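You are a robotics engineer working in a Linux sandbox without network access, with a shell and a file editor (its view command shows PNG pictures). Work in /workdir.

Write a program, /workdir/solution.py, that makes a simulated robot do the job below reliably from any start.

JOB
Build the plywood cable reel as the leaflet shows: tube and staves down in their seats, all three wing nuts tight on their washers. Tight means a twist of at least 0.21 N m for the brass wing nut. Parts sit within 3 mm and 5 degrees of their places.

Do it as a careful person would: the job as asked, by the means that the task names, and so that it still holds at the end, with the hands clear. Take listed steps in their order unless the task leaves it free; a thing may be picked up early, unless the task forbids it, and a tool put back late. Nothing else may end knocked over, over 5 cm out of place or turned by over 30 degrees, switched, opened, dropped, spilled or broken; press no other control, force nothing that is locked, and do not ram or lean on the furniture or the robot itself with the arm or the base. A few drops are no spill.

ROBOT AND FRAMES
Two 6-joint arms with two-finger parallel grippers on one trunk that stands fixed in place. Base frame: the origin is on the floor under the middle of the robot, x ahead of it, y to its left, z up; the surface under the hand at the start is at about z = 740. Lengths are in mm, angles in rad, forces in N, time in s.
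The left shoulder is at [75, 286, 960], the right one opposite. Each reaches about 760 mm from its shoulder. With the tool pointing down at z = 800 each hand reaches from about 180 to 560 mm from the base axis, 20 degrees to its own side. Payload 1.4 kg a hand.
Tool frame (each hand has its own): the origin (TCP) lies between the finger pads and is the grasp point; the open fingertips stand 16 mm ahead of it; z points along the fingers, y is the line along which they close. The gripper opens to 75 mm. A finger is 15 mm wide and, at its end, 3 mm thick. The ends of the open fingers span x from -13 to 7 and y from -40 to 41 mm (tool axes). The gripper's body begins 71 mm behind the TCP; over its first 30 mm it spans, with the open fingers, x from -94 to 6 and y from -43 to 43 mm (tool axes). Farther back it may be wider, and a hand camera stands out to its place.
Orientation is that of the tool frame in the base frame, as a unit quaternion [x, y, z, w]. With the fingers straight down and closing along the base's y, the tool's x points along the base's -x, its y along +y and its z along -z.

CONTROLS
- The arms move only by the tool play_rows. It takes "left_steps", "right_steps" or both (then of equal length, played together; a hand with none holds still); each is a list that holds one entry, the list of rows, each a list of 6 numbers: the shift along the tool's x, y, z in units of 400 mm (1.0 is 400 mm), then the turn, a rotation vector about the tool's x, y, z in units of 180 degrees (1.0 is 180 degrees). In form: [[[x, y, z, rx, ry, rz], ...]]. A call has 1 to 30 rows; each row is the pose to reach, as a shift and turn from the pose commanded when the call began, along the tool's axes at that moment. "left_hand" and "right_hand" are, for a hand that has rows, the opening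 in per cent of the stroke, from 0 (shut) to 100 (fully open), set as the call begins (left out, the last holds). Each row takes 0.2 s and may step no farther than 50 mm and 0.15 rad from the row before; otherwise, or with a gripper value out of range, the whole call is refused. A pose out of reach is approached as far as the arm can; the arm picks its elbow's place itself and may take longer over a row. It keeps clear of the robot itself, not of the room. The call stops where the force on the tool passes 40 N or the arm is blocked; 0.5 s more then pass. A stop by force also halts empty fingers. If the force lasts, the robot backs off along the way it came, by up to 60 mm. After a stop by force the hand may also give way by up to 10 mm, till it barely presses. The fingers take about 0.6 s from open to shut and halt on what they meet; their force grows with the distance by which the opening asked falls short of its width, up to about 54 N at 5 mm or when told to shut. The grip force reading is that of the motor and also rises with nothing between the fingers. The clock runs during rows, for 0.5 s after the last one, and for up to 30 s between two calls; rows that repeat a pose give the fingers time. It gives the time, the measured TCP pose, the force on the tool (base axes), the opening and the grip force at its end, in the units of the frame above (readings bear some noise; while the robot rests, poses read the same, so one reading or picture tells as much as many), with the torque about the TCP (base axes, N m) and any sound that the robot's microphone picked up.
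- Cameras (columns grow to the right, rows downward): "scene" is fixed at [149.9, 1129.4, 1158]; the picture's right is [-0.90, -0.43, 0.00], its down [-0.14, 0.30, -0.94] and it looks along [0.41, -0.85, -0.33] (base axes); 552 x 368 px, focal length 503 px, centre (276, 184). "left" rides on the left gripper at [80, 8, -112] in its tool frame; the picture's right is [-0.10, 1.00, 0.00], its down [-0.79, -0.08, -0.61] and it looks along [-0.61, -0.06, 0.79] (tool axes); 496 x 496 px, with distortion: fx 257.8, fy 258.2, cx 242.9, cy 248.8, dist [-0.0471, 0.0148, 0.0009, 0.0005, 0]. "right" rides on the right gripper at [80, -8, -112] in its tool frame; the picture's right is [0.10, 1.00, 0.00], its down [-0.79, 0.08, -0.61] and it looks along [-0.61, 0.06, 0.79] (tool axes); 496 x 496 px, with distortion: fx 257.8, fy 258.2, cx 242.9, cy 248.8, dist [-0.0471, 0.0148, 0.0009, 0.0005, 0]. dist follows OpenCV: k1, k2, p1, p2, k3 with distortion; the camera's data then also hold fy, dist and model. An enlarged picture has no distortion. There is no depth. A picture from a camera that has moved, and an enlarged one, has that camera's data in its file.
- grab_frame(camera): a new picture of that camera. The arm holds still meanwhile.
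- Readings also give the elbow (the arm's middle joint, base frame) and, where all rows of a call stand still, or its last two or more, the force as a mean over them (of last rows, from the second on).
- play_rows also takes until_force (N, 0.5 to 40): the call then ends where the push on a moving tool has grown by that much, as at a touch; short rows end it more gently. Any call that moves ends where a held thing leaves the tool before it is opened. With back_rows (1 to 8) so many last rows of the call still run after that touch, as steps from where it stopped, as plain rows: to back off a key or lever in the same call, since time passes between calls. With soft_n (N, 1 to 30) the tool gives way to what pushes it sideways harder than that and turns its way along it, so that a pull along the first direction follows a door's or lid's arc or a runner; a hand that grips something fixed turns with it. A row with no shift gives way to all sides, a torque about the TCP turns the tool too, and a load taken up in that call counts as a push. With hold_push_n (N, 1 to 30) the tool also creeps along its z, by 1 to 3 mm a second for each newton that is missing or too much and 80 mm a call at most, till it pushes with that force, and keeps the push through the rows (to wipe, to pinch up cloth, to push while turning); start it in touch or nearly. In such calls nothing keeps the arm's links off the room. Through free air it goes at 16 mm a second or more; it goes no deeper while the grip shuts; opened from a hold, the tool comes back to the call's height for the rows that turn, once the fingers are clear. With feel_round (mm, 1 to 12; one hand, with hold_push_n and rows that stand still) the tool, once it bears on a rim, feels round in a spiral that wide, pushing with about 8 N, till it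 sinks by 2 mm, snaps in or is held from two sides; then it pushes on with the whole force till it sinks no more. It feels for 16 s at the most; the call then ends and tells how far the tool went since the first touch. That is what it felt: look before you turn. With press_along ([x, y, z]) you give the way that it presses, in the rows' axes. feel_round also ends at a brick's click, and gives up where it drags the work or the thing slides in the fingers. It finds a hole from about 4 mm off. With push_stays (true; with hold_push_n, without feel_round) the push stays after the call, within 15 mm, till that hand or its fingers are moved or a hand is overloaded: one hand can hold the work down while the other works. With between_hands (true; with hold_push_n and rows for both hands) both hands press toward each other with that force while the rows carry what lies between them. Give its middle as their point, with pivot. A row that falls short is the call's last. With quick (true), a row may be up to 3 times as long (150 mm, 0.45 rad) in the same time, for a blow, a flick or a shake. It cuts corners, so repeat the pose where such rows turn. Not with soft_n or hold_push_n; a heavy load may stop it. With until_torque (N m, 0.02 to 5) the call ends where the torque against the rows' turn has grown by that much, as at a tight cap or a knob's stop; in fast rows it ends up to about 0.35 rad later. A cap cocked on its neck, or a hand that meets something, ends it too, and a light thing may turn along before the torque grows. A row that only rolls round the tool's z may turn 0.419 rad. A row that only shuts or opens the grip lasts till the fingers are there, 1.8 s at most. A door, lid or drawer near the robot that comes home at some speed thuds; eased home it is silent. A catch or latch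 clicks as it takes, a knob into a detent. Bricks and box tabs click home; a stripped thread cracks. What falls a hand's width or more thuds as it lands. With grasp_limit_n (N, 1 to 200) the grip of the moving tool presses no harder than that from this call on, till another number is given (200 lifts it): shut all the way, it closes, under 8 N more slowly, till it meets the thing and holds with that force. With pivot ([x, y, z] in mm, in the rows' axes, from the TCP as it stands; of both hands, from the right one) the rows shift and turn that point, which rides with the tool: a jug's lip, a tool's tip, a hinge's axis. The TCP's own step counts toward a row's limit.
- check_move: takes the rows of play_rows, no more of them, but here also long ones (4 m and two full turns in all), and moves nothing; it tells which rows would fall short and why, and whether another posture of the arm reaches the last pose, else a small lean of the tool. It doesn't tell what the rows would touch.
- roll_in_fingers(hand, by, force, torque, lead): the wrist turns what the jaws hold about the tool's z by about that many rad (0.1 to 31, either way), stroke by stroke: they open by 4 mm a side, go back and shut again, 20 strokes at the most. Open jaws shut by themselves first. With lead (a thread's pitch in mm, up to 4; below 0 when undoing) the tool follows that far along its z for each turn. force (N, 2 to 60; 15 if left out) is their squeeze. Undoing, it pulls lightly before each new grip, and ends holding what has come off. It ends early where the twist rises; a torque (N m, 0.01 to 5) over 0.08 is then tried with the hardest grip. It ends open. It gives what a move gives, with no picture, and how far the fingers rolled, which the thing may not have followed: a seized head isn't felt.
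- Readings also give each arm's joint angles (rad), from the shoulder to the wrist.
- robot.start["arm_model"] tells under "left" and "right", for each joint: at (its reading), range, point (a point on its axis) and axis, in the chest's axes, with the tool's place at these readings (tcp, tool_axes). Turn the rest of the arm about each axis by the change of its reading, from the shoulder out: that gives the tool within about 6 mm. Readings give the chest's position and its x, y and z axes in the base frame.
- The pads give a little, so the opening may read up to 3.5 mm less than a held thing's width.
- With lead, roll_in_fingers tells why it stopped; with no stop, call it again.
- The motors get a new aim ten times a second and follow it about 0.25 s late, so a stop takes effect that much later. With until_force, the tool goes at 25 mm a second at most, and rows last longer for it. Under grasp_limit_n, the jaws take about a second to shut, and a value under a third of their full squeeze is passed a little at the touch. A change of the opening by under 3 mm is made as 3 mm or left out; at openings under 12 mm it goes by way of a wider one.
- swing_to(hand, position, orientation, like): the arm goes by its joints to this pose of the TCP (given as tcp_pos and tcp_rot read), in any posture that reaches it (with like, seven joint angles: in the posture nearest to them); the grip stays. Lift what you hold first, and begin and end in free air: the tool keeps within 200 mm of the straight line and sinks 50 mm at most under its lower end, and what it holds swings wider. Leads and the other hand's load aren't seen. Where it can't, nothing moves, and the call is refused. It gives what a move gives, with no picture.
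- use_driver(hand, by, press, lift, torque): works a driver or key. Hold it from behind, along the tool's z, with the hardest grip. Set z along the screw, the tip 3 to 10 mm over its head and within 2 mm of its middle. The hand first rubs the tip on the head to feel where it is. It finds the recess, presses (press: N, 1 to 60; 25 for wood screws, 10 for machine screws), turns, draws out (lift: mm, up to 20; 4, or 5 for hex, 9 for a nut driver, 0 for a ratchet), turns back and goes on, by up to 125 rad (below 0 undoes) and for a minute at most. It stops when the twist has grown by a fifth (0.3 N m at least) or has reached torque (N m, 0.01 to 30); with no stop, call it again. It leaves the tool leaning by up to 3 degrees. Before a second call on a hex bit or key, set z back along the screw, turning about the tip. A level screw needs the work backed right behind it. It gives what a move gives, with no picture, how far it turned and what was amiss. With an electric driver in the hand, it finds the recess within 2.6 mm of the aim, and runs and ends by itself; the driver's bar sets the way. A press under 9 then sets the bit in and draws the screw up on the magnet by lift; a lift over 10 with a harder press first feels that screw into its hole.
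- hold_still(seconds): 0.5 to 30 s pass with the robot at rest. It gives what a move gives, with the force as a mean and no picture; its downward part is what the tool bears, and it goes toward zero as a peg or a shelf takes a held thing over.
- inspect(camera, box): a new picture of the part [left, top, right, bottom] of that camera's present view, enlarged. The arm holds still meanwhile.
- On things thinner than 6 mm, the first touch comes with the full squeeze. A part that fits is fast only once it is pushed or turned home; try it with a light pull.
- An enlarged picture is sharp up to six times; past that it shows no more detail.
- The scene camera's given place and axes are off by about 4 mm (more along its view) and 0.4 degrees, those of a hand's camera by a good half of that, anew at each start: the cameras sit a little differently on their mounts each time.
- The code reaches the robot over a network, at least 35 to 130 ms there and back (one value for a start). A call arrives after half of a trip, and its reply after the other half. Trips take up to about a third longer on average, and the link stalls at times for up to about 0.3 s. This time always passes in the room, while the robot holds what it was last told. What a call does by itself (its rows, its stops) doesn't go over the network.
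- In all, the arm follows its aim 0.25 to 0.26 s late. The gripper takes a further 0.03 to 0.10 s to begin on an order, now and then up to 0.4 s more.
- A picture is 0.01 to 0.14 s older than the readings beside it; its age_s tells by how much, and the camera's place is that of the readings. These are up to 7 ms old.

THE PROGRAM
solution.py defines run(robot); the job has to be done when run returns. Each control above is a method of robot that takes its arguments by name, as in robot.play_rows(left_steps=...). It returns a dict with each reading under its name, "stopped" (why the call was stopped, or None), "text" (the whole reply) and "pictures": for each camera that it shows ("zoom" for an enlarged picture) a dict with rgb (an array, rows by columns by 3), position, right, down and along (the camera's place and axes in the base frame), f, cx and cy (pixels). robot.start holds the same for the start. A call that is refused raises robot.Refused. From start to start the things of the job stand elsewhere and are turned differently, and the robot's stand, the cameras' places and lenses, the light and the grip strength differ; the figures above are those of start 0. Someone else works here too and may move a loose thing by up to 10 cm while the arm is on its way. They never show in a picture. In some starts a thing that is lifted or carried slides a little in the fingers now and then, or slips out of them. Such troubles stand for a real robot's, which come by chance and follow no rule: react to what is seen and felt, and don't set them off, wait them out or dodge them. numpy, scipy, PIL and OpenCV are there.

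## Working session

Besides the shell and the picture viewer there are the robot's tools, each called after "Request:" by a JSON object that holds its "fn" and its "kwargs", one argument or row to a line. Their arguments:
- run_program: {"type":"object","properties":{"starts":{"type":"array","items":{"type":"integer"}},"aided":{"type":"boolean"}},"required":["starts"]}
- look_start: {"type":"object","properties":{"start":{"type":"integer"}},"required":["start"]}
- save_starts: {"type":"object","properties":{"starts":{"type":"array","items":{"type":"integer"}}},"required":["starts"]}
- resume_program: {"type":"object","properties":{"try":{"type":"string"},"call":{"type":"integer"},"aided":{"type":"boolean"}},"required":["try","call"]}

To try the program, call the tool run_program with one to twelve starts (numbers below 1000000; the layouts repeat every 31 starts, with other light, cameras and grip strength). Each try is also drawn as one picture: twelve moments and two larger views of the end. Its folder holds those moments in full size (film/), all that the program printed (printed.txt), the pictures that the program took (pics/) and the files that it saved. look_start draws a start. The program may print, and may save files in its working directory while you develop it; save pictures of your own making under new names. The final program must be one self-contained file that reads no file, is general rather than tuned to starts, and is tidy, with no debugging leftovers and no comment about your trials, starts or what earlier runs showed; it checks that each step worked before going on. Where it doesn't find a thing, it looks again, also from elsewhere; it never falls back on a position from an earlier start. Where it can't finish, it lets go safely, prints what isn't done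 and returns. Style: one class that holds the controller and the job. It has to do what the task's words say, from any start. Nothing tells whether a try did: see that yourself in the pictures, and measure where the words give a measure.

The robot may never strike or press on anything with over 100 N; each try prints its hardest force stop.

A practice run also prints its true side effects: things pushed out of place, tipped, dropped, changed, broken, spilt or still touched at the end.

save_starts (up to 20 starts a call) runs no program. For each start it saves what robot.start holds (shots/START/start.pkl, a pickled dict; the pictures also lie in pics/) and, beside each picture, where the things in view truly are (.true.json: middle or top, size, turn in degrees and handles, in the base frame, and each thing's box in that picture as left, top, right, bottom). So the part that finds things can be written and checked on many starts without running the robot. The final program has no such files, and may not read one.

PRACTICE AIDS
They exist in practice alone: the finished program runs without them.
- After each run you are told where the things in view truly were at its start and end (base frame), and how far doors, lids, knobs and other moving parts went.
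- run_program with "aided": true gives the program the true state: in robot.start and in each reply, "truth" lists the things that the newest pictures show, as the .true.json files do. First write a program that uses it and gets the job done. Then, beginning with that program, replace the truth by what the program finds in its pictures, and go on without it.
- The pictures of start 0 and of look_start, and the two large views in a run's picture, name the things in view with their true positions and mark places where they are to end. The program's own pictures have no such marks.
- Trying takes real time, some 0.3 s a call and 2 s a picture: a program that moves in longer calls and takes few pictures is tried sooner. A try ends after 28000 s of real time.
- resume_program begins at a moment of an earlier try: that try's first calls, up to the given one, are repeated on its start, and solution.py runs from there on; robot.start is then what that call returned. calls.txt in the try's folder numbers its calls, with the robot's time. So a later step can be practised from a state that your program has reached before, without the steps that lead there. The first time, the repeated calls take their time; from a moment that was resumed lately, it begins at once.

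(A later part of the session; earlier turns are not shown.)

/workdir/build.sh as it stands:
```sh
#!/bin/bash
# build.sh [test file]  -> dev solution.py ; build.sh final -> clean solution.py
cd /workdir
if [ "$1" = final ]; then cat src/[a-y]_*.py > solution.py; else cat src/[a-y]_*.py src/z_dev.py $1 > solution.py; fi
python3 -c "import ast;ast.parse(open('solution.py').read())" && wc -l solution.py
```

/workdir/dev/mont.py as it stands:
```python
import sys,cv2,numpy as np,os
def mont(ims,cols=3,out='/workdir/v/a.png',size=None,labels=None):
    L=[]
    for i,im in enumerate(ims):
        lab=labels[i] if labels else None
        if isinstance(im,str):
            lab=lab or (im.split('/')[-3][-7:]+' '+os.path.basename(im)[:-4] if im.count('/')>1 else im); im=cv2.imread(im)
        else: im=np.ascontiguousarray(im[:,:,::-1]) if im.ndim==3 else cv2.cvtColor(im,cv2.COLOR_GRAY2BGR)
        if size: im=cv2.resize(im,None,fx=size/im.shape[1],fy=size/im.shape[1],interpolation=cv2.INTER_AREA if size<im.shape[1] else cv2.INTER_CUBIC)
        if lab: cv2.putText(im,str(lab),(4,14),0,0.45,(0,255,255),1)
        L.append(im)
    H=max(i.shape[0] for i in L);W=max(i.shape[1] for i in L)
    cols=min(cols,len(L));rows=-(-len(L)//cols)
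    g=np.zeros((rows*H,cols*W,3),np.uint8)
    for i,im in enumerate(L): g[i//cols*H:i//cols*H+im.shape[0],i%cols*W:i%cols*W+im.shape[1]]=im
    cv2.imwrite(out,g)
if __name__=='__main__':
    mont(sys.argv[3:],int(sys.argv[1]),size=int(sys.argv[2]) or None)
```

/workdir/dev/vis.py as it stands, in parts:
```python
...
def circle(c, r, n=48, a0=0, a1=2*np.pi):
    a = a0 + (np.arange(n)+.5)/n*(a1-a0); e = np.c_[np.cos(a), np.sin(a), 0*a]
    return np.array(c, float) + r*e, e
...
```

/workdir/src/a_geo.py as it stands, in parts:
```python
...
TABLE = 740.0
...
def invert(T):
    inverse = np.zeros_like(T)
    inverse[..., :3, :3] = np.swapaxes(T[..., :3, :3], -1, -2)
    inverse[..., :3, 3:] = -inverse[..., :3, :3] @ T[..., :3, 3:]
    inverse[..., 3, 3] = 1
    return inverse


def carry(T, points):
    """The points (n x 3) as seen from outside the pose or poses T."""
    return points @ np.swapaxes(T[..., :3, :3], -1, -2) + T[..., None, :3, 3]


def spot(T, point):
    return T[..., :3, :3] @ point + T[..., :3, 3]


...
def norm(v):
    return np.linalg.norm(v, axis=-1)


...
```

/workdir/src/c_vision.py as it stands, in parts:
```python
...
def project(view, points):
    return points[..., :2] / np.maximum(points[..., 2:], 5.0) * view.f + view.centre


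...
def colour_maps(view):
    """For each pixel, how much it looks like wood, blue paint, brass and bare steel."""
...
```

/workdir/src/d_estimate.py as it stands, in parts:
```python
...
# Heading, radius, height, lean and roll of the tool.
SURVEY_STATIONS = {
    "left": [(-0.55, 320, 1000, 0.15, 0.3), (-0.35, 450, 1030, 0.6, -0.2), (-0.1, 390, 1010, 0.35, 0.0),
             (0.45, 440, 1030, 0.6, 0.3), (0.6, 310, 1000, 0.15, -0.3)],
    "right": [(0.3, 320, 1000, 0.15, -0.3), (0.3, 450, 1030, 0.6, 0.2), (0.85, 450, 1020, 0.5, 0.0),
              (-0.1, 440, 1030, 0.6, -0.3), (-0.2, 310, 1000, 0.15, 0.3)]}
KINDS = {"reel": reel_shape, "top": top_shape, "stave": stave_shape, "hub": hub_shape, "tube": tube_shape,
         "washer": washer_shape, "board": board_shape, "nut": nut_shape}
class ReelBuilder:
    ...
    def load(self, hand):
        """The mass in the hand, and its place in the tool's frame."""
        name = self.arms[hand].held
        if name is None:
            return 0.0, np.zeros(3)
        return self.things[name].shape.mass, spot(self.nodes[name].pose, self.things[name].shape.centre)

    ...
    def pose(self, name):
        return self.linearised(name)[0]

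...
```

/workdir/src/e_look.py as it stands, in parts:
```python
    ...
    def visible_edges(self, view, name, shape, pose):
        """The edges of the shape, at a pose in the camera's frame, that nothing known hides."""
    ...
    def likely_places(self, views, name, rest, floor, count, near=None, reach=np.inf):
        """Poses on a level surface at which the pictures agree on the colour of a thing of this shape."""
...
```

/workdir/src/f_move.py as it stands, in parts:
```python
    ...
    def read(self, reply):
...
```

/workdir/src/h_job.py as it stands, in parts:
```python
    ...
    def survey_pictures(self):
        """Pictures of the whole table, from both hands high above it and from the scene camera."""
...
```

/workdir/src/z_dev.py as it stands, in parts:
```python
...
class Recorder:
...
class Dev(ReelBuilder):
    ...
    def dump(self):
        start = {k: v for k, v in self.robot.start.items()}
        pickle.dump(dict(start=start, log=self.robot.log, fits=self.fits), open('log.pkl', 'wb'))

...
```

View /workdir/v/a.png

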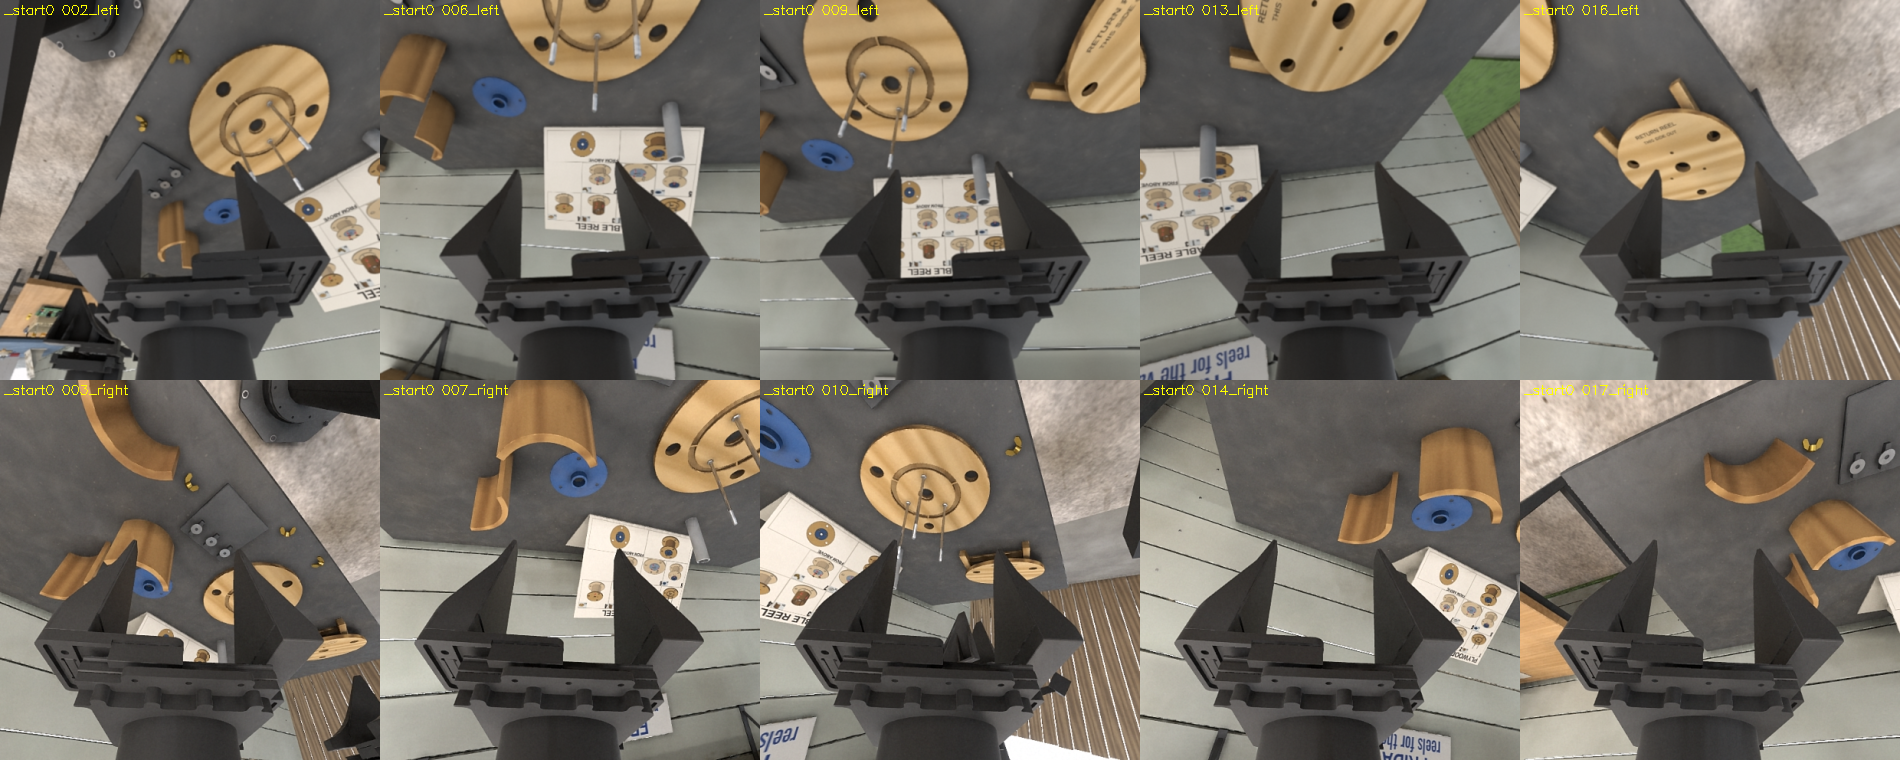

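```bash
cd /workdir; cat > dev/replay.py <<'EOF'
import time,sys,glob,json,pickle,os
sys.path.insert(0,'/workdir/dev')
for f in sorted(glob.glob('/workdir/src/*.py')): 
    pass
_src=''.join(open(f).read() for f in sorted(glob.glob('/workdir/src/[a-z]_*.py')))
open('/tmp/all_%d.py'%os.getpid(),'w').write(_src)
exec(compile(_src,'/tmp/all_%d.py'%os.getpid(),'exec'))
from mont import mont
class Replay:
    class Refused(Exception): pass
    def __init__(self,run):
        d=pickle.load(open(run+'/log.pkl','rb')); self.start=d['start']; self.log=d['log']; self.i=0
        self.pics=[f for f in sorted(glob.glob(run+'/pics/*.png')) if not os.path.basename(f).startswith('000')]; self.k=0
    def __getattr__(self,name):
        def call(**k):
            n,a,r=self.log[self.i]; self.i+=1
            assert n==name,(n,name,self.i)
            r=dict(r); r['pictures']={c:dict(p) for c,p in r.get('pictures',{}).items()}
            for p in r['pictures'].values():
                p['rgb']=cv2.imread(self.pics[self.k])[:,:,::-1].copy(); self.k+=1
            return r
        return call
NAMES={'bottom flange with tie rods':'reel','arbor tube':'tube','drum stave':'stave','top flange':'top','hub plate':'hub','wide washer':'washer','brass wing nut':'nut','hardware board':'board'}
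def truth(start):
    out={}
    for f in glob.glob(f'/workdir/shots/{start%31}/pics/*.true.json'):
        for t in json.load(open(f))['things']: out[(t['name'],tuple(t['centre']))]=t
    return list(out.values())
def bbox_centre(b,name):
    sh=b.things[name].shape; return spot(b.pose(name),(sh.low+sh.high)/2)
def compare(b,tr):
    out=[]
    for name,t in b.things.items():
        c=bbox_centre(b,name); cand=[x for x in tr if NAMES.get(x['name'])==t.kind]
        if not cand: out.append(f'{name}: ? {c.round()}'); continue
        x=min(cand,key=lambda x:norm(x['centre']-c)); P=b.pose(name)
        yaw=np.degrees(np.arctan2(P[1,0],P[0,0])); tilt=np.degrees(np.arccos(np.clip(P[2,2],-1,1)))
        out.append(f"{name}:{(c-x['centre']).round().astype(int).tolist()}"+(f" y{yaw:.0f}/{x['yaw']:.0f} t{tilt:.0f}/{x['tilt']}" if t.kind in('nut','top','stave','reel','hub') else ''))
    return out
def overlay(b,v,k=1):
    im=cv2.resize(v.rgb,None,fx=k,fy=k,interpolation=cv2.INTER_CUBIC)
    for name,t in b.things.items():
        Z=invert(v.pose)@b.pose(name); e=b.visible_edges(v,name,t.shape,Z)
        for u in project(v,carry(Z,e[:,0])): cv2.circle(im,tuple(int(x*4) for x in ((u+.5)*k-.5)),3,(0,255,0),-1,cv2.LINE_AA,2)
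    return im
EOF
cat > dev/p1.py <<'EOF'
exec(open('/workdir/dev/replay.py').read())
ims=[]
for s in (0,5,12,26):
    t0=time.time(); b=Dev(Recorder(Replay(f'/workdir/runs/009_start{s}'))); views=b.survey_pictures(); print('init',time.time()-t0)
    t0=time.time()
    c=b.likely_places(views,'reel',b.shapes['reel'].rests[0],TABLE,3)
    print(s,[p[:3,3] for p in c],time.time()-t0,[ (t['name'][:6],t['centre']) for t in truth(s) if 'flange' in t['name']])
    for v in (views[0],views[1],views[-1]):
        m=colour_maps(v); ims+= [v.rgb,(np.dstack([m[0]*.7+m[2]+m[3]*.5,m[2]+m[3]*.5,m[1]+m[3]*.5]).clip(0,1)*255).astype(np.uint8)]
mont(ims,6,size=320)
EOF
python3 dev/p1.py
```

```text
init 0.5410571098327637
0 [array([511.68, 161.78, 752.  ]), array([507.68, 573.78, 752.  ]), array([ 583.68, -190.22,  752.  ])] 0.16449809074401855 [('bottom', [510.0, 158.0, 820.0]), ('top fl', [481.0, 572.0, 764.0])]
init 0.5021038055419922
5 [array([511.68, 185.78, 752.  ]), array([467.68, 561.78, 752.  ]), array([519.68, 377.78, 752.  ])] 0.14895033836364746 [('bottom', [507.0, 196.0, 820.0]), ('top fl', [446.0, 535.0, 768.0])]
init 0.5180759429931641
12 [array([547.68,  -2.22, 752.  ]), array([415.68, 349.78, 752.  ]), array([371.68, 865.78, 752.  ])] 0.1551198959350586 [('bottom', [550.0, -3.0, 820.0]), ('top fl', [406.0, 342.0, 764.0]), ('flange', [372.0, 263.0, 752.0])]
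init 0.4402806758880615
26 [array([387.68, 229.78, 752.  ]), array([463.68, 605.78, 752.  ]), array([ 675.68, -254.22,  752.  ])] 0.13170623779296875 [('bottom', [391.0, 218.0, 820.0]), ('top fl', [459.0, 599.0, 768.0]), ('flange', [480.0, 547.0, 752.0])]
```

View /workdir/v/a.png

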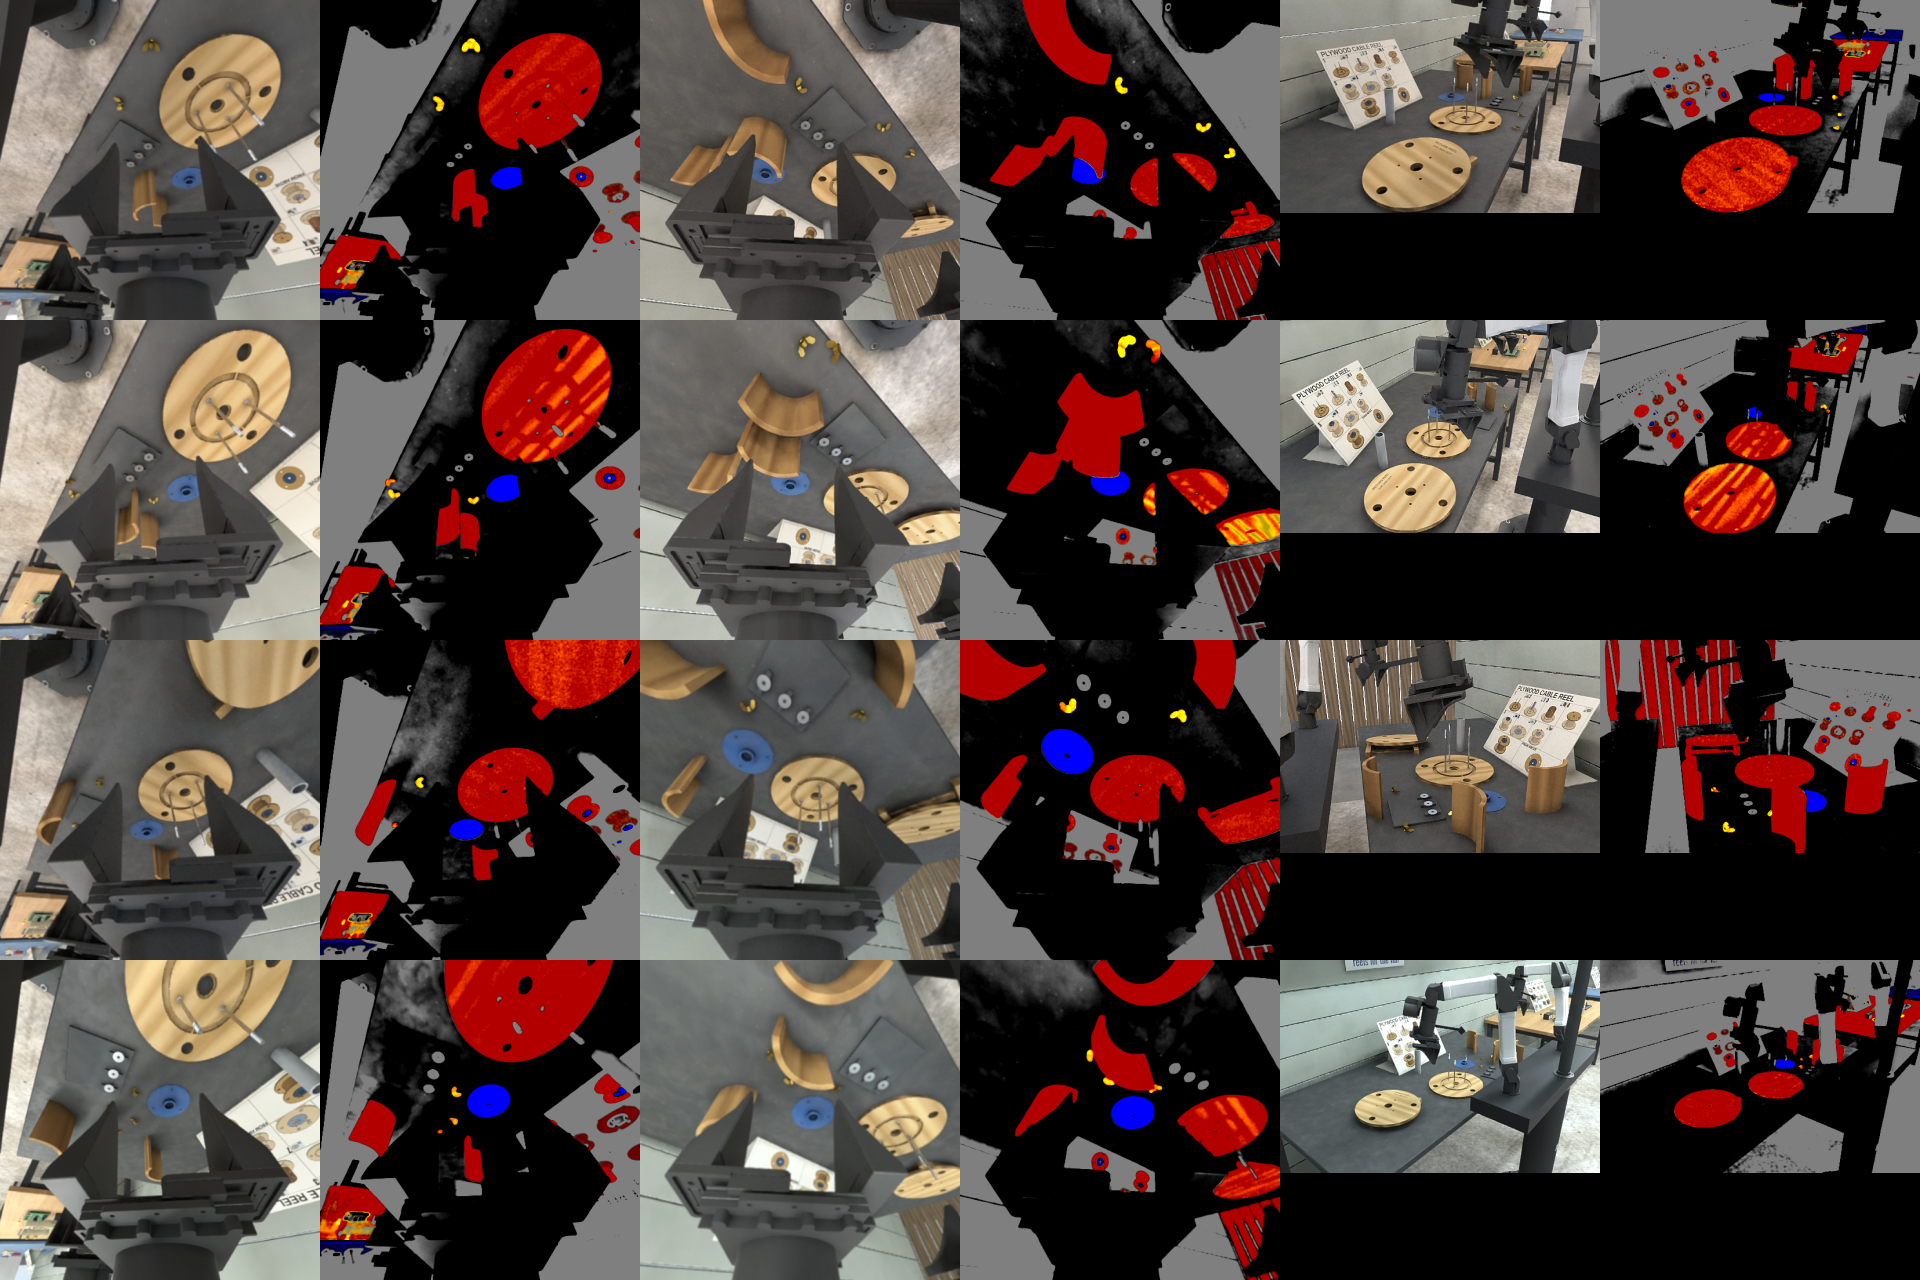

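```bash
cd /workdir; python3 - <<'EOF'
import re
p='src/d_estimate.py'; s=open(p).read()
a=s.index('SURVEY_STATIONS = {'); b=s.index('KINDS = {')
s=s[:a]+'''SURVEY_STATIONS = {
    "left": [(-0.75, 300, 1000, 0.1, 0.2), (-0.6, 420, 1020, 0.42, -0.2), (-0.25, 350, 1020, 0.25, 0.0),
             (0.0, 430, 1010, 0.45, 0.25), (0.5, 360, 1020, 0.3, -0.3), (0.1, 260, 1000, 0.05, 0.0)],
    "right": [(0.0, 260, 1000, 0.05, 0.0), (-0.1, 430, 1010, 0.45, -0.25), (0.25, 350, 1020, 0.25, 0.0),
              (0.4, 430, 1010, 0.45, 0.2), (0.85, 420, 1020, 0.45, 0.0), (0.7, 300, 1000, 0.1, -0.2)]}
'''+s[b:]
open(p,'w').write(s)
EOF
cat > dev/t_survey.py <<'EOF'
def run(robot):
    b = Dev(Recorder(robot))
    try:
        b.survey_pictures()
    finally:
        b.dump()
EOF
./build.sh dev/t_survey.py
```

```text
1167 solution.py
```

Request:
{"fn": "run_program", "kwargs": {
  "starts": [0,1,2,3,4,5,6,7,8,9,10,11],
  "aided": true
}}

```text
start 0: the program ran to its end; ended at 16 s after 19 calls; force stops 0; side effects: none; picture: runs/010_start0/film.png
truly, at the start (base frame, mm): bottom flange with tie rods middle [510.0, 158.0, 820.0], turned -94.0 degrees; arbor tube middle [745.0, 306.0, 808.0], turned 45.0 degrees; drum stave middle [379.0, -297.0, 803.0], turned -9.0 degrees; drum stave middle [526.0, -174.0, 803.0], turned -172.0 degrees; drum stave middle [681.0, -246.0, 803.0], turned 61.0 degrees; top flange middle [481.0, 572.0, 764.0], turned 161.0 degrees; hub plate middle [670.0, -81.0, 748.0], turned 108.0 degrees; wide washer middle [450.0, -31.0, 757.0], turned -90.0 degrees; wide washer middle [450.0, -119.0, 757.0], turned -90.0 degrees; brass wing nut middle [318.0, 155.0, 745.0], turned 37.0 degrees; brass wing nut middle [327.0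, 25.0, 745.0], turned -46.0 degrees; brass wing nut middle [396.0, -187.0, 745.0], turned -107.0 degrees; hardware board middle [415.0, -75.0, 748.0], turned -90.0 degrees
truly, at the end (base frame, mm): bottom flange with tie rods middle [510.0, 158.0, 820.0], turned -94.0 degrees; arbor tube middle [745.0, 306.0, 808.0], turned 45.0 degrees; drum stave middle [379.0, -297.0, 803.0], turned -9.0 degrees; drum stave middle [526.0, -174.0, 803.0], turned -172.0 degrees; drum stave middle [681.0, -246.0, 803.0], turned 61.0 degrees; top flange middle [481.0, 572.0, 764.0], turned 161.0 degrees; hub plate middle [670.0, -81.0, 748.0], turned 108.0 degrees; wide washer middle [450.0, -31.0, 757.0], turned -90.0 degrees; wide washer middle [450.0, -75.0, 757.0], turned -90.0 degrees; wide washer middle [450.0, -119.0, 757.0], turned -90.0 degrees; brass wing nut middle [318.0, 155.0, 745.0], turned 37.0 degrees; brass wing nut middle [327.0, 25.0, 745.0], turned -46.0 degrees; brass wing nut middle [396.0, -187.0, 745.0], turned -107.0 degrees; hardware board middle [415.0, -75.0, 748.0], turned -90.0 degrees; flange rest middle [478.0, 484.0, 752.0], turned -103.0 degrees

start 1: the program ran to its end; ended at 15 s after 19 calls; force stops 0; side effects: none; picture: runs/010_start1/film.png
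truly, at the start (base frame, mm): bottom flange with tie rods middle [487.0, 203.0, 820.0], turned 90.0 degrees; arbor tube middle [599.0, 383.0, 808.0], turned 141.0 degrees; drum stave middle [318.0, -300.0, 803.0], turned -173.0 degrees; drum stave middle [447.0, -316.0, 803.0], turned 30.0 degrees; drum stave middle [548.0, -256.0, 803.0], turned -1.0 degrees; top flange middle [392.0, 563.0, 763.0], turned -172.0 degrees; hub plate middle [603.0, -90.0, 748.0], turned -92.0 degrees; wide washer middle [412.0, -4.0, 757.0], turned -101.0 degrees; wide washer middle [403.0, -47.0, 757.0], turned -101.0 degrees; wide washer middle [394.0, -90.0, 757.0], turned -101.0 degrees; brass wing nut middle [494.0, -93.0, 745.0], turned 113.0 degrees; brass wing nut middle [358.0, -167.0, 745.0], turned 96.0 degrees; brass wing nut middle [333.0, 132.0, 745.0], turned 81.0 degrees; hardware board middle [369.0, -40.0, 748.0], turned -101.0 degrees
truly, at the end (base frame, mm): bottom flange with tie rods middle [487.0, 203.0, 820.0], turned 90.0 degrees; arbor tube middle [599.0, 383.0, 808.0], turned 141.0 degrees; drum stave middle [318.0, -300.0, 803.0], turned -173.0 degrees; drum stave middle [447.0, -316.0, 803.0], turned 30.0 degrees; drum stave middle [548.0, -256.0, 803.0], turned -1.0 degrees; top flange middle [392.0, 563.0, 763.0], turned -172.0 degrees; hub plate middle [603.0, -90.0, 748.0], turned -92.0 degrees; wide washer middle [412.0, -4.0, 757.0], turned -101.0 degrees; wide washer middle [403.0, -47.0, 757.0], turned -101.0 degrees; wide washer middle [394.0, -90.0, 757.0], turned -101.0 degrees; brass wing nut middle [494.0, -93.0, 745.0], turned 113.0 degrees; brass wing nut middle [358.0, -167.0, 745.0], turned 96.0 degrees; brass wing nut middle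 [333.0, 132.0, 745.0], turned 81.0 degrees; hardware board middle [369.0, -40.0, 748.0], turned -101.0 degrees; flange rest middle [433.0, 482.0, 752.0], turned -68.0 degrees

start 2: the program ran to its end; ended at 14 s after 19 calls; force stops 0; side effects: none; picture: runs/010_start2/film.png
truly, at the start (base frame, mm): bottom flange with tie rods middle [517.0, 209.0, 820.0], turned -91.0 degrees; arbor tube middle [655.0, 444.0, 808.0], turned -86.0 degrees; drum stave middle [319.0, -189.0, 803.0], turned 177.0 degrees; drum stave middle [416.0, -269.0, 803.0], turned -19.0 degrees; drum stave middle [598.0, -256.0, 803.0], turned -113.0 degrees; top flange middle [434.0, 553.0, 766.0], turned 146.0 degrees; hub plate middle [604.0, -15.0, 748.0], turned -94.0 degrees; wide washer middle [378.0, 29.0, 757.0], turned -84.0 degrees; wide washer middle [383.0, -15.0, 757.0], turned -84.0 degrees; wide washer middle [388.0, -59.0, 757.0], turned -84.0 degrees; brass wing nut middle [459.0, -161.0, 745.0], turned 1.0 degrees; brass wing nut middle [508.0, 15.0, 745.0], turned 130.0 degrees; brass wing nut middle [540.0, -133.0, 745.0], turned 88.0 degrees; hardware board middle [348.0, -19.0, 748.0], turned -84.0 degrees; flange rest middle [437.0, 484.0, 752.0], turned -89.0 degrees
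truly, at the end (base frame, mm): bottom flange with tie rods middle [517.0, 209.0, 820.0], turned -91.0 degrees; arbor tube middle [655.0, 444.0, 808.0], turned -86.0 degrees; drum stave middle [319.0, -189.0, 803.0], turned 177.0 degrees; drum stave middle [416.0, -269.0, 803.0], turned -19.0 degrees; drum stave middle [598.0, -256.0, 803.0], turned -113.0 degrees; top flange middle [434.0, 553.0, 766.0], turned 146.0 degrees; hub plate middle [604.0, -15.0, 748.0], turned -94.0 degrees; wide washer middle [378.0, 29.0, 757.0], turned -84.0 degrees; wide washer middle [383.0, -15.0, 757.0], turned -84.0 degrees; wide washer middle [388.0, -59.0, 757.0], turned -84.0 degrees; brass wing nut middle [459.0, -161.0, 745.0], turned 1.0 degrees; brass wing nut middle [508.0, 15.0, 745.0], turned 130.0 degrees; brass wing nut middle [540.0, -133.0, 745.0], turned 88.0 degrees; hardware board middle [348.0, -19.0, 748.0], turned -84.0 degrees; flange rest middle [437.0, 484.0, 752.0], turned -89.0 degrees

start 3: the program ran to its end; ended at 15 s after 19 calls; force stops 0; side effects: none; picture: runs/010_start3/film.png
truly, at the start (base frame, mm): bottom flange with tie rods middle [487.0, 263.0, 820.0], turned -89.0 degrees; arbor tube middle [650.0, 469.0, 808.0], turned -54.0 degrees; drum stave middle [353.0, -228.0, 803.0], turned 90.0 degrees; drum stave middle [425.0, -103.0, 803.0], turned -81.0 degrees; drum stave middle [598.0, -148.0, 803.0], turned -65.0 degrees; top flange middle [394.0, 598.0, 764.0], turned -65.0 degrees; hub plate middle [599.0, 3.0, 748.0], turned -166.0 degrees; wide washer middle [377.0, 60.0, 757.0], turned -95.0 degrees; wide washer middle [373.0, 16.0, 757.0], turned -95.0 degrees; wide washer middle [369.0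, -28.0, 757.0], turned -95.0 degrees; brass wing nut middle [686.0, 194.0, 745.0], turned -28.0 degrees; brass wing nut middle [315.0, 381.0, 745.0], turned -7.0 degrees; brass wing nut middle [478.0, 21.0, 745.0], turned 45.0 degrees; hardware board middle [338.0, 19.0, 748.0], turned -95.0 degrees; flange rest middle [432.0, 518.0, 752.0], turned -67.0 degrees
truly, at the end (base frame, mm): bottom flange with tie rods middle [487.0, 263.0, 820.0], turned -89.0 degrees; arbor tube middle [650.0, 469.0, 808.0], turned -54.0 degrees; drum stave middle [353.0, -228.0, 803.0], turned 90.0 degrees; drum stave middle [425.0, -103.0, 803.0], turned -81.0 degrees; drum stave middle [598.0, -148.0, 803.0], turned -65.0 degrees; top flange middle [394.0, 598.0, 764.0], turned -65.0 degrees; hub plate middle [599.0, 3.0, 748.0], turned -166.0 degrees; wide washer middle [377.0, 60.0, 757.0], turned -95.0 degrees; wide washer middle [373.0, 16.0, 757.0], turned -95.0 degrees; wide washer middle [369.0, -28.0, 757.0], turned -95.0 degrees; brass wing nut middle [686.0, 194.0, 745.0], turned -28.0 degrees; brass wing nut middle [315.0, 381.0, 745.0], turned -7.0 degrees; brass wing nut middle [478.0, 21.0, 745.0], turned 45.0 degrees; hardware board middle [338.0, 19.0, 748.0], turned -95.0 degrees; flange rest middle [432.0, 518.0, 752.0], turned -67.0 degrees

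start 4: the program ran to its end; ended at 15 s after 19 calls; force stops 0; side effects: none; picture: runs/010_start4/film.png
truly, at the start (base frame, mm): bottom flange with tie rods middle [521.0, 208.0, 820.0], turned -92.0 degrees; arbor tube middle [722.0, 321.0, 808.0], turned 149.0 degrees; drum stave middle [353.0, -242.0, 803.0], turned -174.0 degrees; drum stave middle [465.0, -264.0, 803.0], turned 21.0 degrees; drum stave middle [656.0, -222.0, 803.0], turned -33.0 degrees; top flange middle [556.0, 589.0, 768.0], turned 37.0 degrees; hub plate middle [613.0, -52.0, 748.0], turned -97.0 degrees; wide washer middle [482.0, 28.0, 757.0], turned -86.0 degrees; wide washer middle [485.0, -16.0, 757.0], turned -86.0 degrees; brass wing nut middle [324.0, 83.0, 745.0], turned -106.0 degrees; brass wing nut middle [566.0, -199.0, 745.0], turned -100.0 degrees; brass wing nut middle [337.0, -20.0, 745.0], turned -125.0 degrees; hardware board middle [450.0, -19.0, 748.0], turned -86.0 degrees
truly, at the end (base frame, mm): bottom flange with tie rods middle [521.0, 208.0, 820.0], turned -92.0 degrees; arbor tube middle [722.0, 321.0, 808.0], turned 149.0 degrees; drum stave middle [353.0, -242.0, 803.0], turned -174.0 degrees; drum stave middle [465.0, -264.0, 803.0], turned 21.0 degrees; drum stave middle [656.0, -222.0, 803.0], turned -33.0 degrees; top flange middle [556.0, 589.0, 768.0], turned 37.0 degrees; hub plate middle [613.0, -52.0, 748.0], turned -97.0 degrees; wide washer middle [482.0, 28.0, 757.0], turned -86.0 degrees; wide washer middle [485.0, -16.0, 757.0], turned -86.0 degrees; wide washer middle [488.0, -60.0, 757.0], turned -86.0 degrees; brass wing nut middle [324.0, 83.0, 745.0], turned -106.0 degrees; brass wing nut middle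 [566.0, -199.0, 745.0], turned -100.0 degrees; brass wing nut middle [337.0, -20.0, 745.0], turned -125.0 degrees; hardware board middle [450.0, -19.0, 748.0], turned -86.0 degrees; flange rest middle [579.0, 558.0, 752.0], turned -76.0 degrees

start 5: the program ran to its end; ended at 16 s after 19 calls; force stops 0; side effects: none; picture: runs/010_start5/film.png
truly, at the start (base frame, mm): bottom flange with tie rods middle [507.0, 196.0, 820.0], turned 92.0 degrees; arbor tube middle [617.0, 435.0, 808.0], turned 78.0 degrees; drum stave middle [399.0, -207.0, 803.0], turned 23.0 degrees; drum stave middle [488.0, -177.0, 803.0], turned 6.0 degrees; drum stave middle [615.0, -236.0, 803.0], turned 61.0 degrees; top flange middle [446.0, 535.0, 768.0], turned -91.0 degrees; hub plate middle [612.0, -39.0, 748.0], turned -94.0 degrees; wide washer middle [431.0, 12.0, 757.0], turned -92.0 degrees; wide washer middle [430.0, -32.0, 757.0], turned -92.0 degrees; wide washer middle [428.0, -76.0, 757.0], turned -92.0 degrees; brass wing nut middle [296.0, -185.0, 745.0], turned 68.0 degrees; brass wing nut middle [320.0, -227.0, 745.0], turned 176.0 degrees; brass wing nut middle [550.0, -132.0, 745.0], turned -138.0 degrees; hardware board middle [395.0, -30.0, 748.0], turned -92.0 degrees
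truly, at the end (base frame, mm): bottom flange with tie rods middle [507.0, 196.0, 820.0], turned 92.0 degrees; arbor tube middle [617.0, 435.0, 808.0], turned 78.0 degrees; drum stave middle [399.0, -207.0, 803.0], turned 23.0 degrees; drum stave middle [488.0, -177.0, 803.0], turned 6.0 degrees; drum stave middle [615.0, -236.0, 803.0], turned 61.0 degrees; top flange middle [446.0, 535.0, 768.0], turned -91.0 degrees; hub plate middle [612.0, -39.0, 748.0], turned -94.0 degrees; wide washer middle [431.0, 12.0, 757.0], turned -92.0 degrees; wide washer middle [430.0, -32.0, 757.0], turned -92.0 degrees; wide washer middle [428.0, -76.0, 757.0], turned -92.0 degrees; brass wing nut middle [296.0, -185.0, 745.0], turned 68.0 degrees; brass wing nut middle [320.0, -227.0, 745.0], turned 176.0 degrees; brass wing nut middle [550.0, -132.0, 745.0], turned -138.0 degrees; hardware board middle [395.0, -30.0, 748.0], turned -92.0 degrees; flange rest middle [446.0, 535.0, 752.0], turned -91.0 degrees

start 6: the program ran to its end; ended at 15 s after 19 calls; force stops 0; side effects: none; picture: runs/010_start6/film.png
truly, at the start (base frame, mm): bottom flange with tie rods middle [430.0, 224.0, 820.0], turned -87.0 degrees; arbor tube middle [607.0, 238.0, 808.0], turned -102.0 degrees; drum stave middle [293.0, -270.0, 803.0], turned -143.0 degrees; drum stave middle [386.0, -182.0, 803.0], turned 0.0 degrees; drum stave middle [564.0, -226.0, 803.0], turned 102.0 degrees; top flange middle [437.0, 551.0, 768.0], turned 79.0 degrees; hub plate middle [517.0, 5.0, 748.0], turned 178.0 degrees; wide washer middle [391.0, 12.0, 757.0], turned -94.0 degrees; wide washer middle [389.0, -32.0, 757.0], turned -94.0 degrees; wide washer middle [386.0,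 -76.0, 757.0], turned -94.0 degrees; brass wing nut middle [246.0, 22.0, 745.0], turned 11.0 degrees; brass wing nut middle [572.0, -122.0, 745.0], turned -46.0 degrees; brass wing nut middle [223.0, -126.0, 745.0], turned -115.0 degrees; hardware board middle [354.0, -30.0, 748.0], turned -94.0 degrees; flange rest middle [457.0, 496.0, 752.0], turned -79.0 degrees
truly, at the end (base frame, mm): bottom flange with tie rods middle [430.0, 224.0, 820.0], turned -87.0 degrees; arbor tube middle [607.0, 238.0, 808.0], turned -102.0 degrees; drum stave middle [293.0, -270.0, 803.0], turned -143.0 degrees; drum stave middle [386.0, -182.0, 803.0], turned 0.0 degrees; drum stave middle [564.0, -226.0, 803.0], turned 102.0 degrees; top flange middle [437.0, 551.0, 768.0], turned 79.0 degrees; hub plate middle [517.0, 5.0, 748.0], turned 178.0 degrees; wide washer middle [391.0, 12.0, 757.0], turned -94.0 degrees; wide washer middle [389.0, -32.0, 757.0], turned -94.0 degrees; wide washer middle [386.0, -76.0, 757.0], turned -94.0 degrees; brass wing nut middle [246.0, 22.0, 745.0], turned 11.0 degrees; brass wing nut middle [572.0, -122.0, 745.0], turned -46.0 degrees; brass wing nut middle [223.0, -126.0, 745.0], turned -115.0 degrees; hardware board middle [354.0, -30.0, 748.0], turned -94.0 degrees; flange rest middle [457.0, 496.0, 752.0], turned -79.0 degrees

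start 7: the program ran to its end; ended at 16 s after 19 calls; force stops 0; side effects: none; picture: runs/010_start7/film.png
truly, at the start (base frame, mm): bottom flange with tie rods middle [491.0, 184.0, 820.0], turned -92.0 degrees; arbor tube middle [699.0, 236.0, 808.0], turned -97.0 degrees; drum stave middle [333.0, -247.0, 803.0], turned 111.0 degrees; drum stave middle [470.0, -277.0, 803.0], turned -13.0 degrees; drum stave middle [592.0, -280.0, 803.0], turned -20.0 degrees; top flange middle [437.0, 558.0, 767.0], turned -32.0 degrees; hub plate middle [616.0, -98.0, 748.0], turned 33.0 degrees; wide washer middle [404.0, -23.0, 757.0], turned -81.0 degrees; wide washer middle [411.0, -67.0, 757.0], turned -81.0 degrees; wide washer middle [417.0, -110.0, 757.0], turned -81.0 degrees; brass wing nut middle [313.0, 192.0, 745.0], turned -100.0 degrees; brass wing nut middle [259.0, -135.0, 745.0], turned -36.0 degrees; brass wing nut middle [298.0, 128.0, 745.0], turned 178.0 degrees; hardware board middle [376.0, -72.0, 748.0], turned -81.0 degrees; flange rest middle [407.0, 492.0, 752.0], turned -96.0 degrees
truly, at the end (base frame, mm): bottom flange with tie rods middle [491.0, 184.0, 820.0], turned -92.0 degrees; arbor tube middle [699.0, 236.0, 808.0], turned -97.0 degrees; drum stave middle [333.0, -247.0, 803.0], turned 111.0 degrees; drum stave middle [470.0, -277.0, 803.0], turned -13.0 degrees; drum stave middle [592.0, -280.0, 803.0], turned -20.0 degrees; top flange middle [437.0, 558.0, 767.0], turned -32.0 degrees; hub plate middle [616.0, -98.0, 748.0], turned 33.0 degrees; wide washer middle [404.0, -23.0, 757.0], turned -81.0 degrees; wide washer middle [411.0, -67.0, 757.0], turned -81.0 degrees; wide washer middle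 [417.0, -110.0, 757.0], turned -81.0 degrees; brass wing nut middle [313.0, 192.0, 745.0], turned -100.0 degrees; brass wing nut middle [259.0, -135.0, 745.0], turned -36.0 degrees; brass wing nut middle [298.0, 128.0, 745.0], turned 178.0 degrees; hardware board middle [376.0, -72.0, 748.0], turned -81.0 degrees; flange rest middle [407.0, 492.0, 752.0], turned -96.0 degrees

start 8: the program ran to its end; ended at 15 s after 19 calls; force stops 0; side effects: none; picture: runs/010_start8/film.png
truly, at the start (base frame, mm): bottom flange with tie rods middle [476.0, 170.0, 820.0], turned -79.0 degrees; arbor tube middle [730.0, -50.0, 808.0], turned 169.0 degrees; drum stave middle [651.0, -311.0, 803.0], turned 171.0 degrees; drum stave middle [390.0, -225.0, 803.0], turned -160.0 degrees; drum stave middle [522.0, -267.0, 803.0], turned -4.0 degrees; top flange middle [474.0, 501.0, 768.0], turned -91.0 degrees; hub plate middle [605.0, -81.0, 748.0], turned -84.0 degrees; wide washer middle [450.0, -31.0, 757.0], turned -90.0 degrees; wide washer middle [450.0, -75.0, 757.0], turned -90.0 degrees; wide washer middle [450.0, -119.0, 757.0], turned -90.0 degrees; brass wing nut middle [331.0, -111.0, 745.0], turned 67.0 degrees; brass wing nut middle [403.0, -103.0, 753.0], turned -145.0 degrees; brass wing nut middle [504.0, -169.0, 745.0], turned -176.0 degrees; hardware board middle [415.0, -75.0, 748.0], turned -90.0 degrees; flange rest middle [470.0, 453.0, 752.0], turned -101.0 degrees
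truly, at the end (base frame, mm): bottom flange with tie rods middle [476.0, 170.0, 820.0], turned -79.0 degrees; arbor tube middle [730.0, -50.0, 808.0], turned 169.0 degrees; drum stave middle [651.0, -311.0, 803.0], turned 171.0 degrees; drum stave middle [390.0, -225.0, 803.0], turned -160.0 degrees; drum stave middle [522.0, -267.0, 803.0], turned -4.0 degrees; top flange middle [474.0, 501.0, 768.0], turned -91.0 degrees; hub plate middle [605.0, -81.0, 748.0], turned -84.0 degrees; wide washer middle [450.0, -31.0, 757.0], turned -90.0 degrees; wide washer middle [450.0, -75.0, 757.0], turned -90.0 degrees; wide washer middle [450.0, -119.0, 757.0], turned -90.0 degrees; brass wing nut middle [331.0, -111.0, 745.0], turned 67.0 degrees; brass wing nut middle [403.0, -103.0, 753.0], turned -145.0 degrees; brass wing nut middle [504.0, -169.0, 745.0], turned -176.0 degrees; hardware board middle [415.0, -75.0, 748.0], turned -90.0 degrees; flange rest middle [470.0, 453.0, 752.0], turned -101.0 degrees

start 9: the program ran to its end; ended at 15 s after 19 calls; force stops 0; side effects: none; picture: runs/010_start9/film.png
truly, at the start (base frame, mm): bottom flange with tie rods middle [536.0, 160.0, 820.0], turned 2.0 degrees; arbor tube middle [619.0, 358.0, 808.0], turned 120.0 degrees; drum stave middle [433.0, -313.0, 803.0], turned -153.0 degrees; drum stave middle [452.0, -198.0, 803.0], turned 90.0 degrees; drum stave middle [720.0, -249.0, 803.0], turned -87.0 degrees; top flange middle [423.0, 528.0, 768.0], turned 96.0 degrees; hub plate middle [628.0, -94.0, 748.0], turned 154.0 degrees; wide washer middle [442.0, -34.0, 757.0], turned -94.0 degrees; wide washer middle [439.0, -78.0, 757.0], turned -94.0 degrees; wide washer middle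 [437.0, -122.0, 757.0], turned -94.0 degrees; brass wing nut middle [372.0, 35.0, 745.0], turned 72.0 degrees; brass wing nut middle [336.0, -328.0, 745.0], turned -117.0 degrees; brass wing nut middle [338.0, -192.0, 745.0], turned 178.0 degrees; hardware board middle [405.0, -75.0, 748.0], turned -94.0 degrees; flange rest middle [428.0, 472.0, 752.0], turned -101.0 degrees
truly, at the end (base frame, mm): bottom flange with tie rods middle [536.0, 160.0, 820.0], turned 2.0 degrees; arbor tube middle [619.0, 358.0, 808.0], turned 120.0 degrees; drum stave middle [433.0, -313.0, 803.0], turned -153.0 degrees; drum stave middle [452.0, -198.0, 803.0], turned 90.0 degrees; drum stave middle [720.0, -249.0, 803.0], turned -87.0 degrees; top flange middle [423.0, 528.0, 768.0], turned 96.0 degrees; hub plate middle [628.0, -94.0, 748.0], turned 154.0 degrees; wide washer middle [442.0, -34.0, 757.0], turned -94.0 degrees; wide washer middle [439.0, -78.0, 757.0], turned -94.0 degrees; wide washer middle [437.0, -122.0, 757.0], turned -94.0 degrees; brass wing nut middle [372.0, 35.0, 745.0], turned 72.0 degrees; brass wing nut middle [336.0, -328.0, 745.0], turned -117.0 degrees; brass wing nut middle [338.0, -192.0, 745.0], turned 178.0 degrees; hardware board middle [405.0, -75.0, 748.0], turned -94.0 degrees; flange rest middle [428.0, 472.0, 752.0], turned -101.0 degrees

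start 10: the program ran to its end; ended at 15 s after 19 calls; force stops 0; side effects: none; picture: runs/010_start10/film.png
truly, at the start (base frame, mm): bottom flange with tie rods middle [525.0, 200.0, 820.0], turned -90.0 degrees; arbor tube middle [592.0, 414.0, 808.0], turned -176.0 degrees; drum stave middle [368.0, -210.0, 803.0], turned -173.0 degrees; drum stave middle [470.0, -192.0, 803.0], turned 0.0 degrees; drum stave middle [597.0, -268.0, 803.0], turned 122.0 degrees; top flange middle [400.0, 526.0, 768.0], turned 83.0 degrees; hub plate middle [716.0, -49.0, 748.0], turned 113.0 degrees; wide washer middle [449.0, 15.0, 757.0], turned -92.0 degrees; wide washer middle [448.0, -29.0, 757.0], turned -92.0 degrees; wide washer middle [446.0, -73.0, 757.0], turned -92.0 degrees; brass wing nut middle [358.0, -68.0, 753.0], turned 43.0 degrees; brass wing nut middle [346.0, 85.0, 745.0], turned -126.0 degrees; brass wing nut middle [566.0, -190.0, 745.0], turned 36.0 degrees; hardware board middle [413.0, -28.0, 748.0], turned -92.0 degrees
truly, at the end (base frame, mm): bottom flange with tie rods middle [525.0, 200.0, 820.0], turned -90.0 degrees; arbor tube middle [592.0, 414.0, 808.0], turned -176.0 degrees; drum stave middle [368.0, -210.0, 803.0], turned -173.0 degrees; drum stave middle [470.0, -192.0, 803.0], turned 0.0 degrees; drum stave middle [597.0, -268.0, 803.0], turned 122.0 degrees; top flange middle [400.0, 526.0, 768.0], turned 83.0 degrees; hub plate middle [716.0, -49.0, 748.0], turned 113.0 degrees; wide washer middle [449.0, 15.0, 757.0], turned -92.0 degrees; wide washer middle [448.0, -29.0, 757.0], turned -92.0 degrees; wide washer middle [446.0, -73.0, 757.0], turned -92.0 degrees; brass wing nut middle [358.0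, -68.0, 753.0], turned 43.0 degrees; brass wing nut middle [346.0, 85.0, 745.0], turned -126.0 degrees; brass wing nut middle [566.0, -190.0, 745.0], turned 36.0 degrees; hardware board middle [413.0, -28.0, 748.0], turned -92.0 degrees; flange rest middle [422.0, 513.0, 752.0], turned -95.0 degrees

start 11: the program ran to its end; ended at 15 s after 19 calls; force stops 0; side effects: none; picture: runs/010_start11/film.png
truly, at the start (base frame, mm): bottom flange with tie rods middle [498.0, 285.0, 820.0], turned -86.0 degrees; arbor tube middle [690.0, 130.0, 808.0], turned -83.0 degrees; drum stave middle [395.0, -234.0, 803.0], turned 150.0 degrees; drum stave middle [527.0, -237.0, 803.0], turned -29.0 degrees; drum stave middle [732.0, -212.0, 803.0], turned 172.0 degrees; top flange middle [520.0, 679.0, 763.0], turned 42.0 degrees; hub plate middle [615.0, -27.0, 748.0], turned -35.0 degrees; wide washer middle [450.0, 69.0, 757.0], turned -90.0 degrees; wide washer middle [450.0, 25.0, 757.0], turned -90.0 degrees; wide washer middle [450.0, -19.0, 757.0], turned -90.0 degrees; brass wing nut middle [582.0, 98.0, 745.0], turned 73.0 degrees; brass wing nut middle [312.0, 22.0, 745.0], turned 162.0 degrees; brass wing nut middle [361.0, -93.0, 745.0], turned -38.0 degrees; hardware board middle [415.0, 25.0, 748.0], turned -90.0 degrees
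truly, at the end (base frame, mm): bottom flange with tie rods middle [498.0, 285.0, 820.0], turned -86.0 degrees; arbor tube middle [690.0, 130.0, 808.0], turned -83.0 degrees; drum stave middle [395.0, -234.0, 803.0], turned 150.0 degrees; drum stave middle [527.0, -237.0, 803.0], turned -29.0 degrees; drum stave middle [732.0, -212.0, 803.0], turned 172.0 degrees; top flange middle [520.0, 679.0, 763.0], turned 42.0 degrees; hub plate middle [615.0, -27.0, 748.0], turned -35.0 degrees; wide washer middle [450.0, 69.0, 757.0], turned -90.0 degrees; wide washer middle [450.0, 25.0, 757.0], turned -90.0 degrees; wide washer middle [450.0, -19.0, 757.0], turned -90.0 degrees; brass wing nut middle [582.0, 98.0, 745.0], turned 73.0 degrees; brass wing nut middle [312.0, 22.0, 745.0], turned 162.0 degrees; brass wing nut middle [361.0, -93.0, 745.0], turned -38.0 degrees; hardware board middle [415.0, 25.0, 748.0], turned -90.0 degrees; flange rest middle [523.0, 584.0, 752.0], turned -101.0 degrees
```

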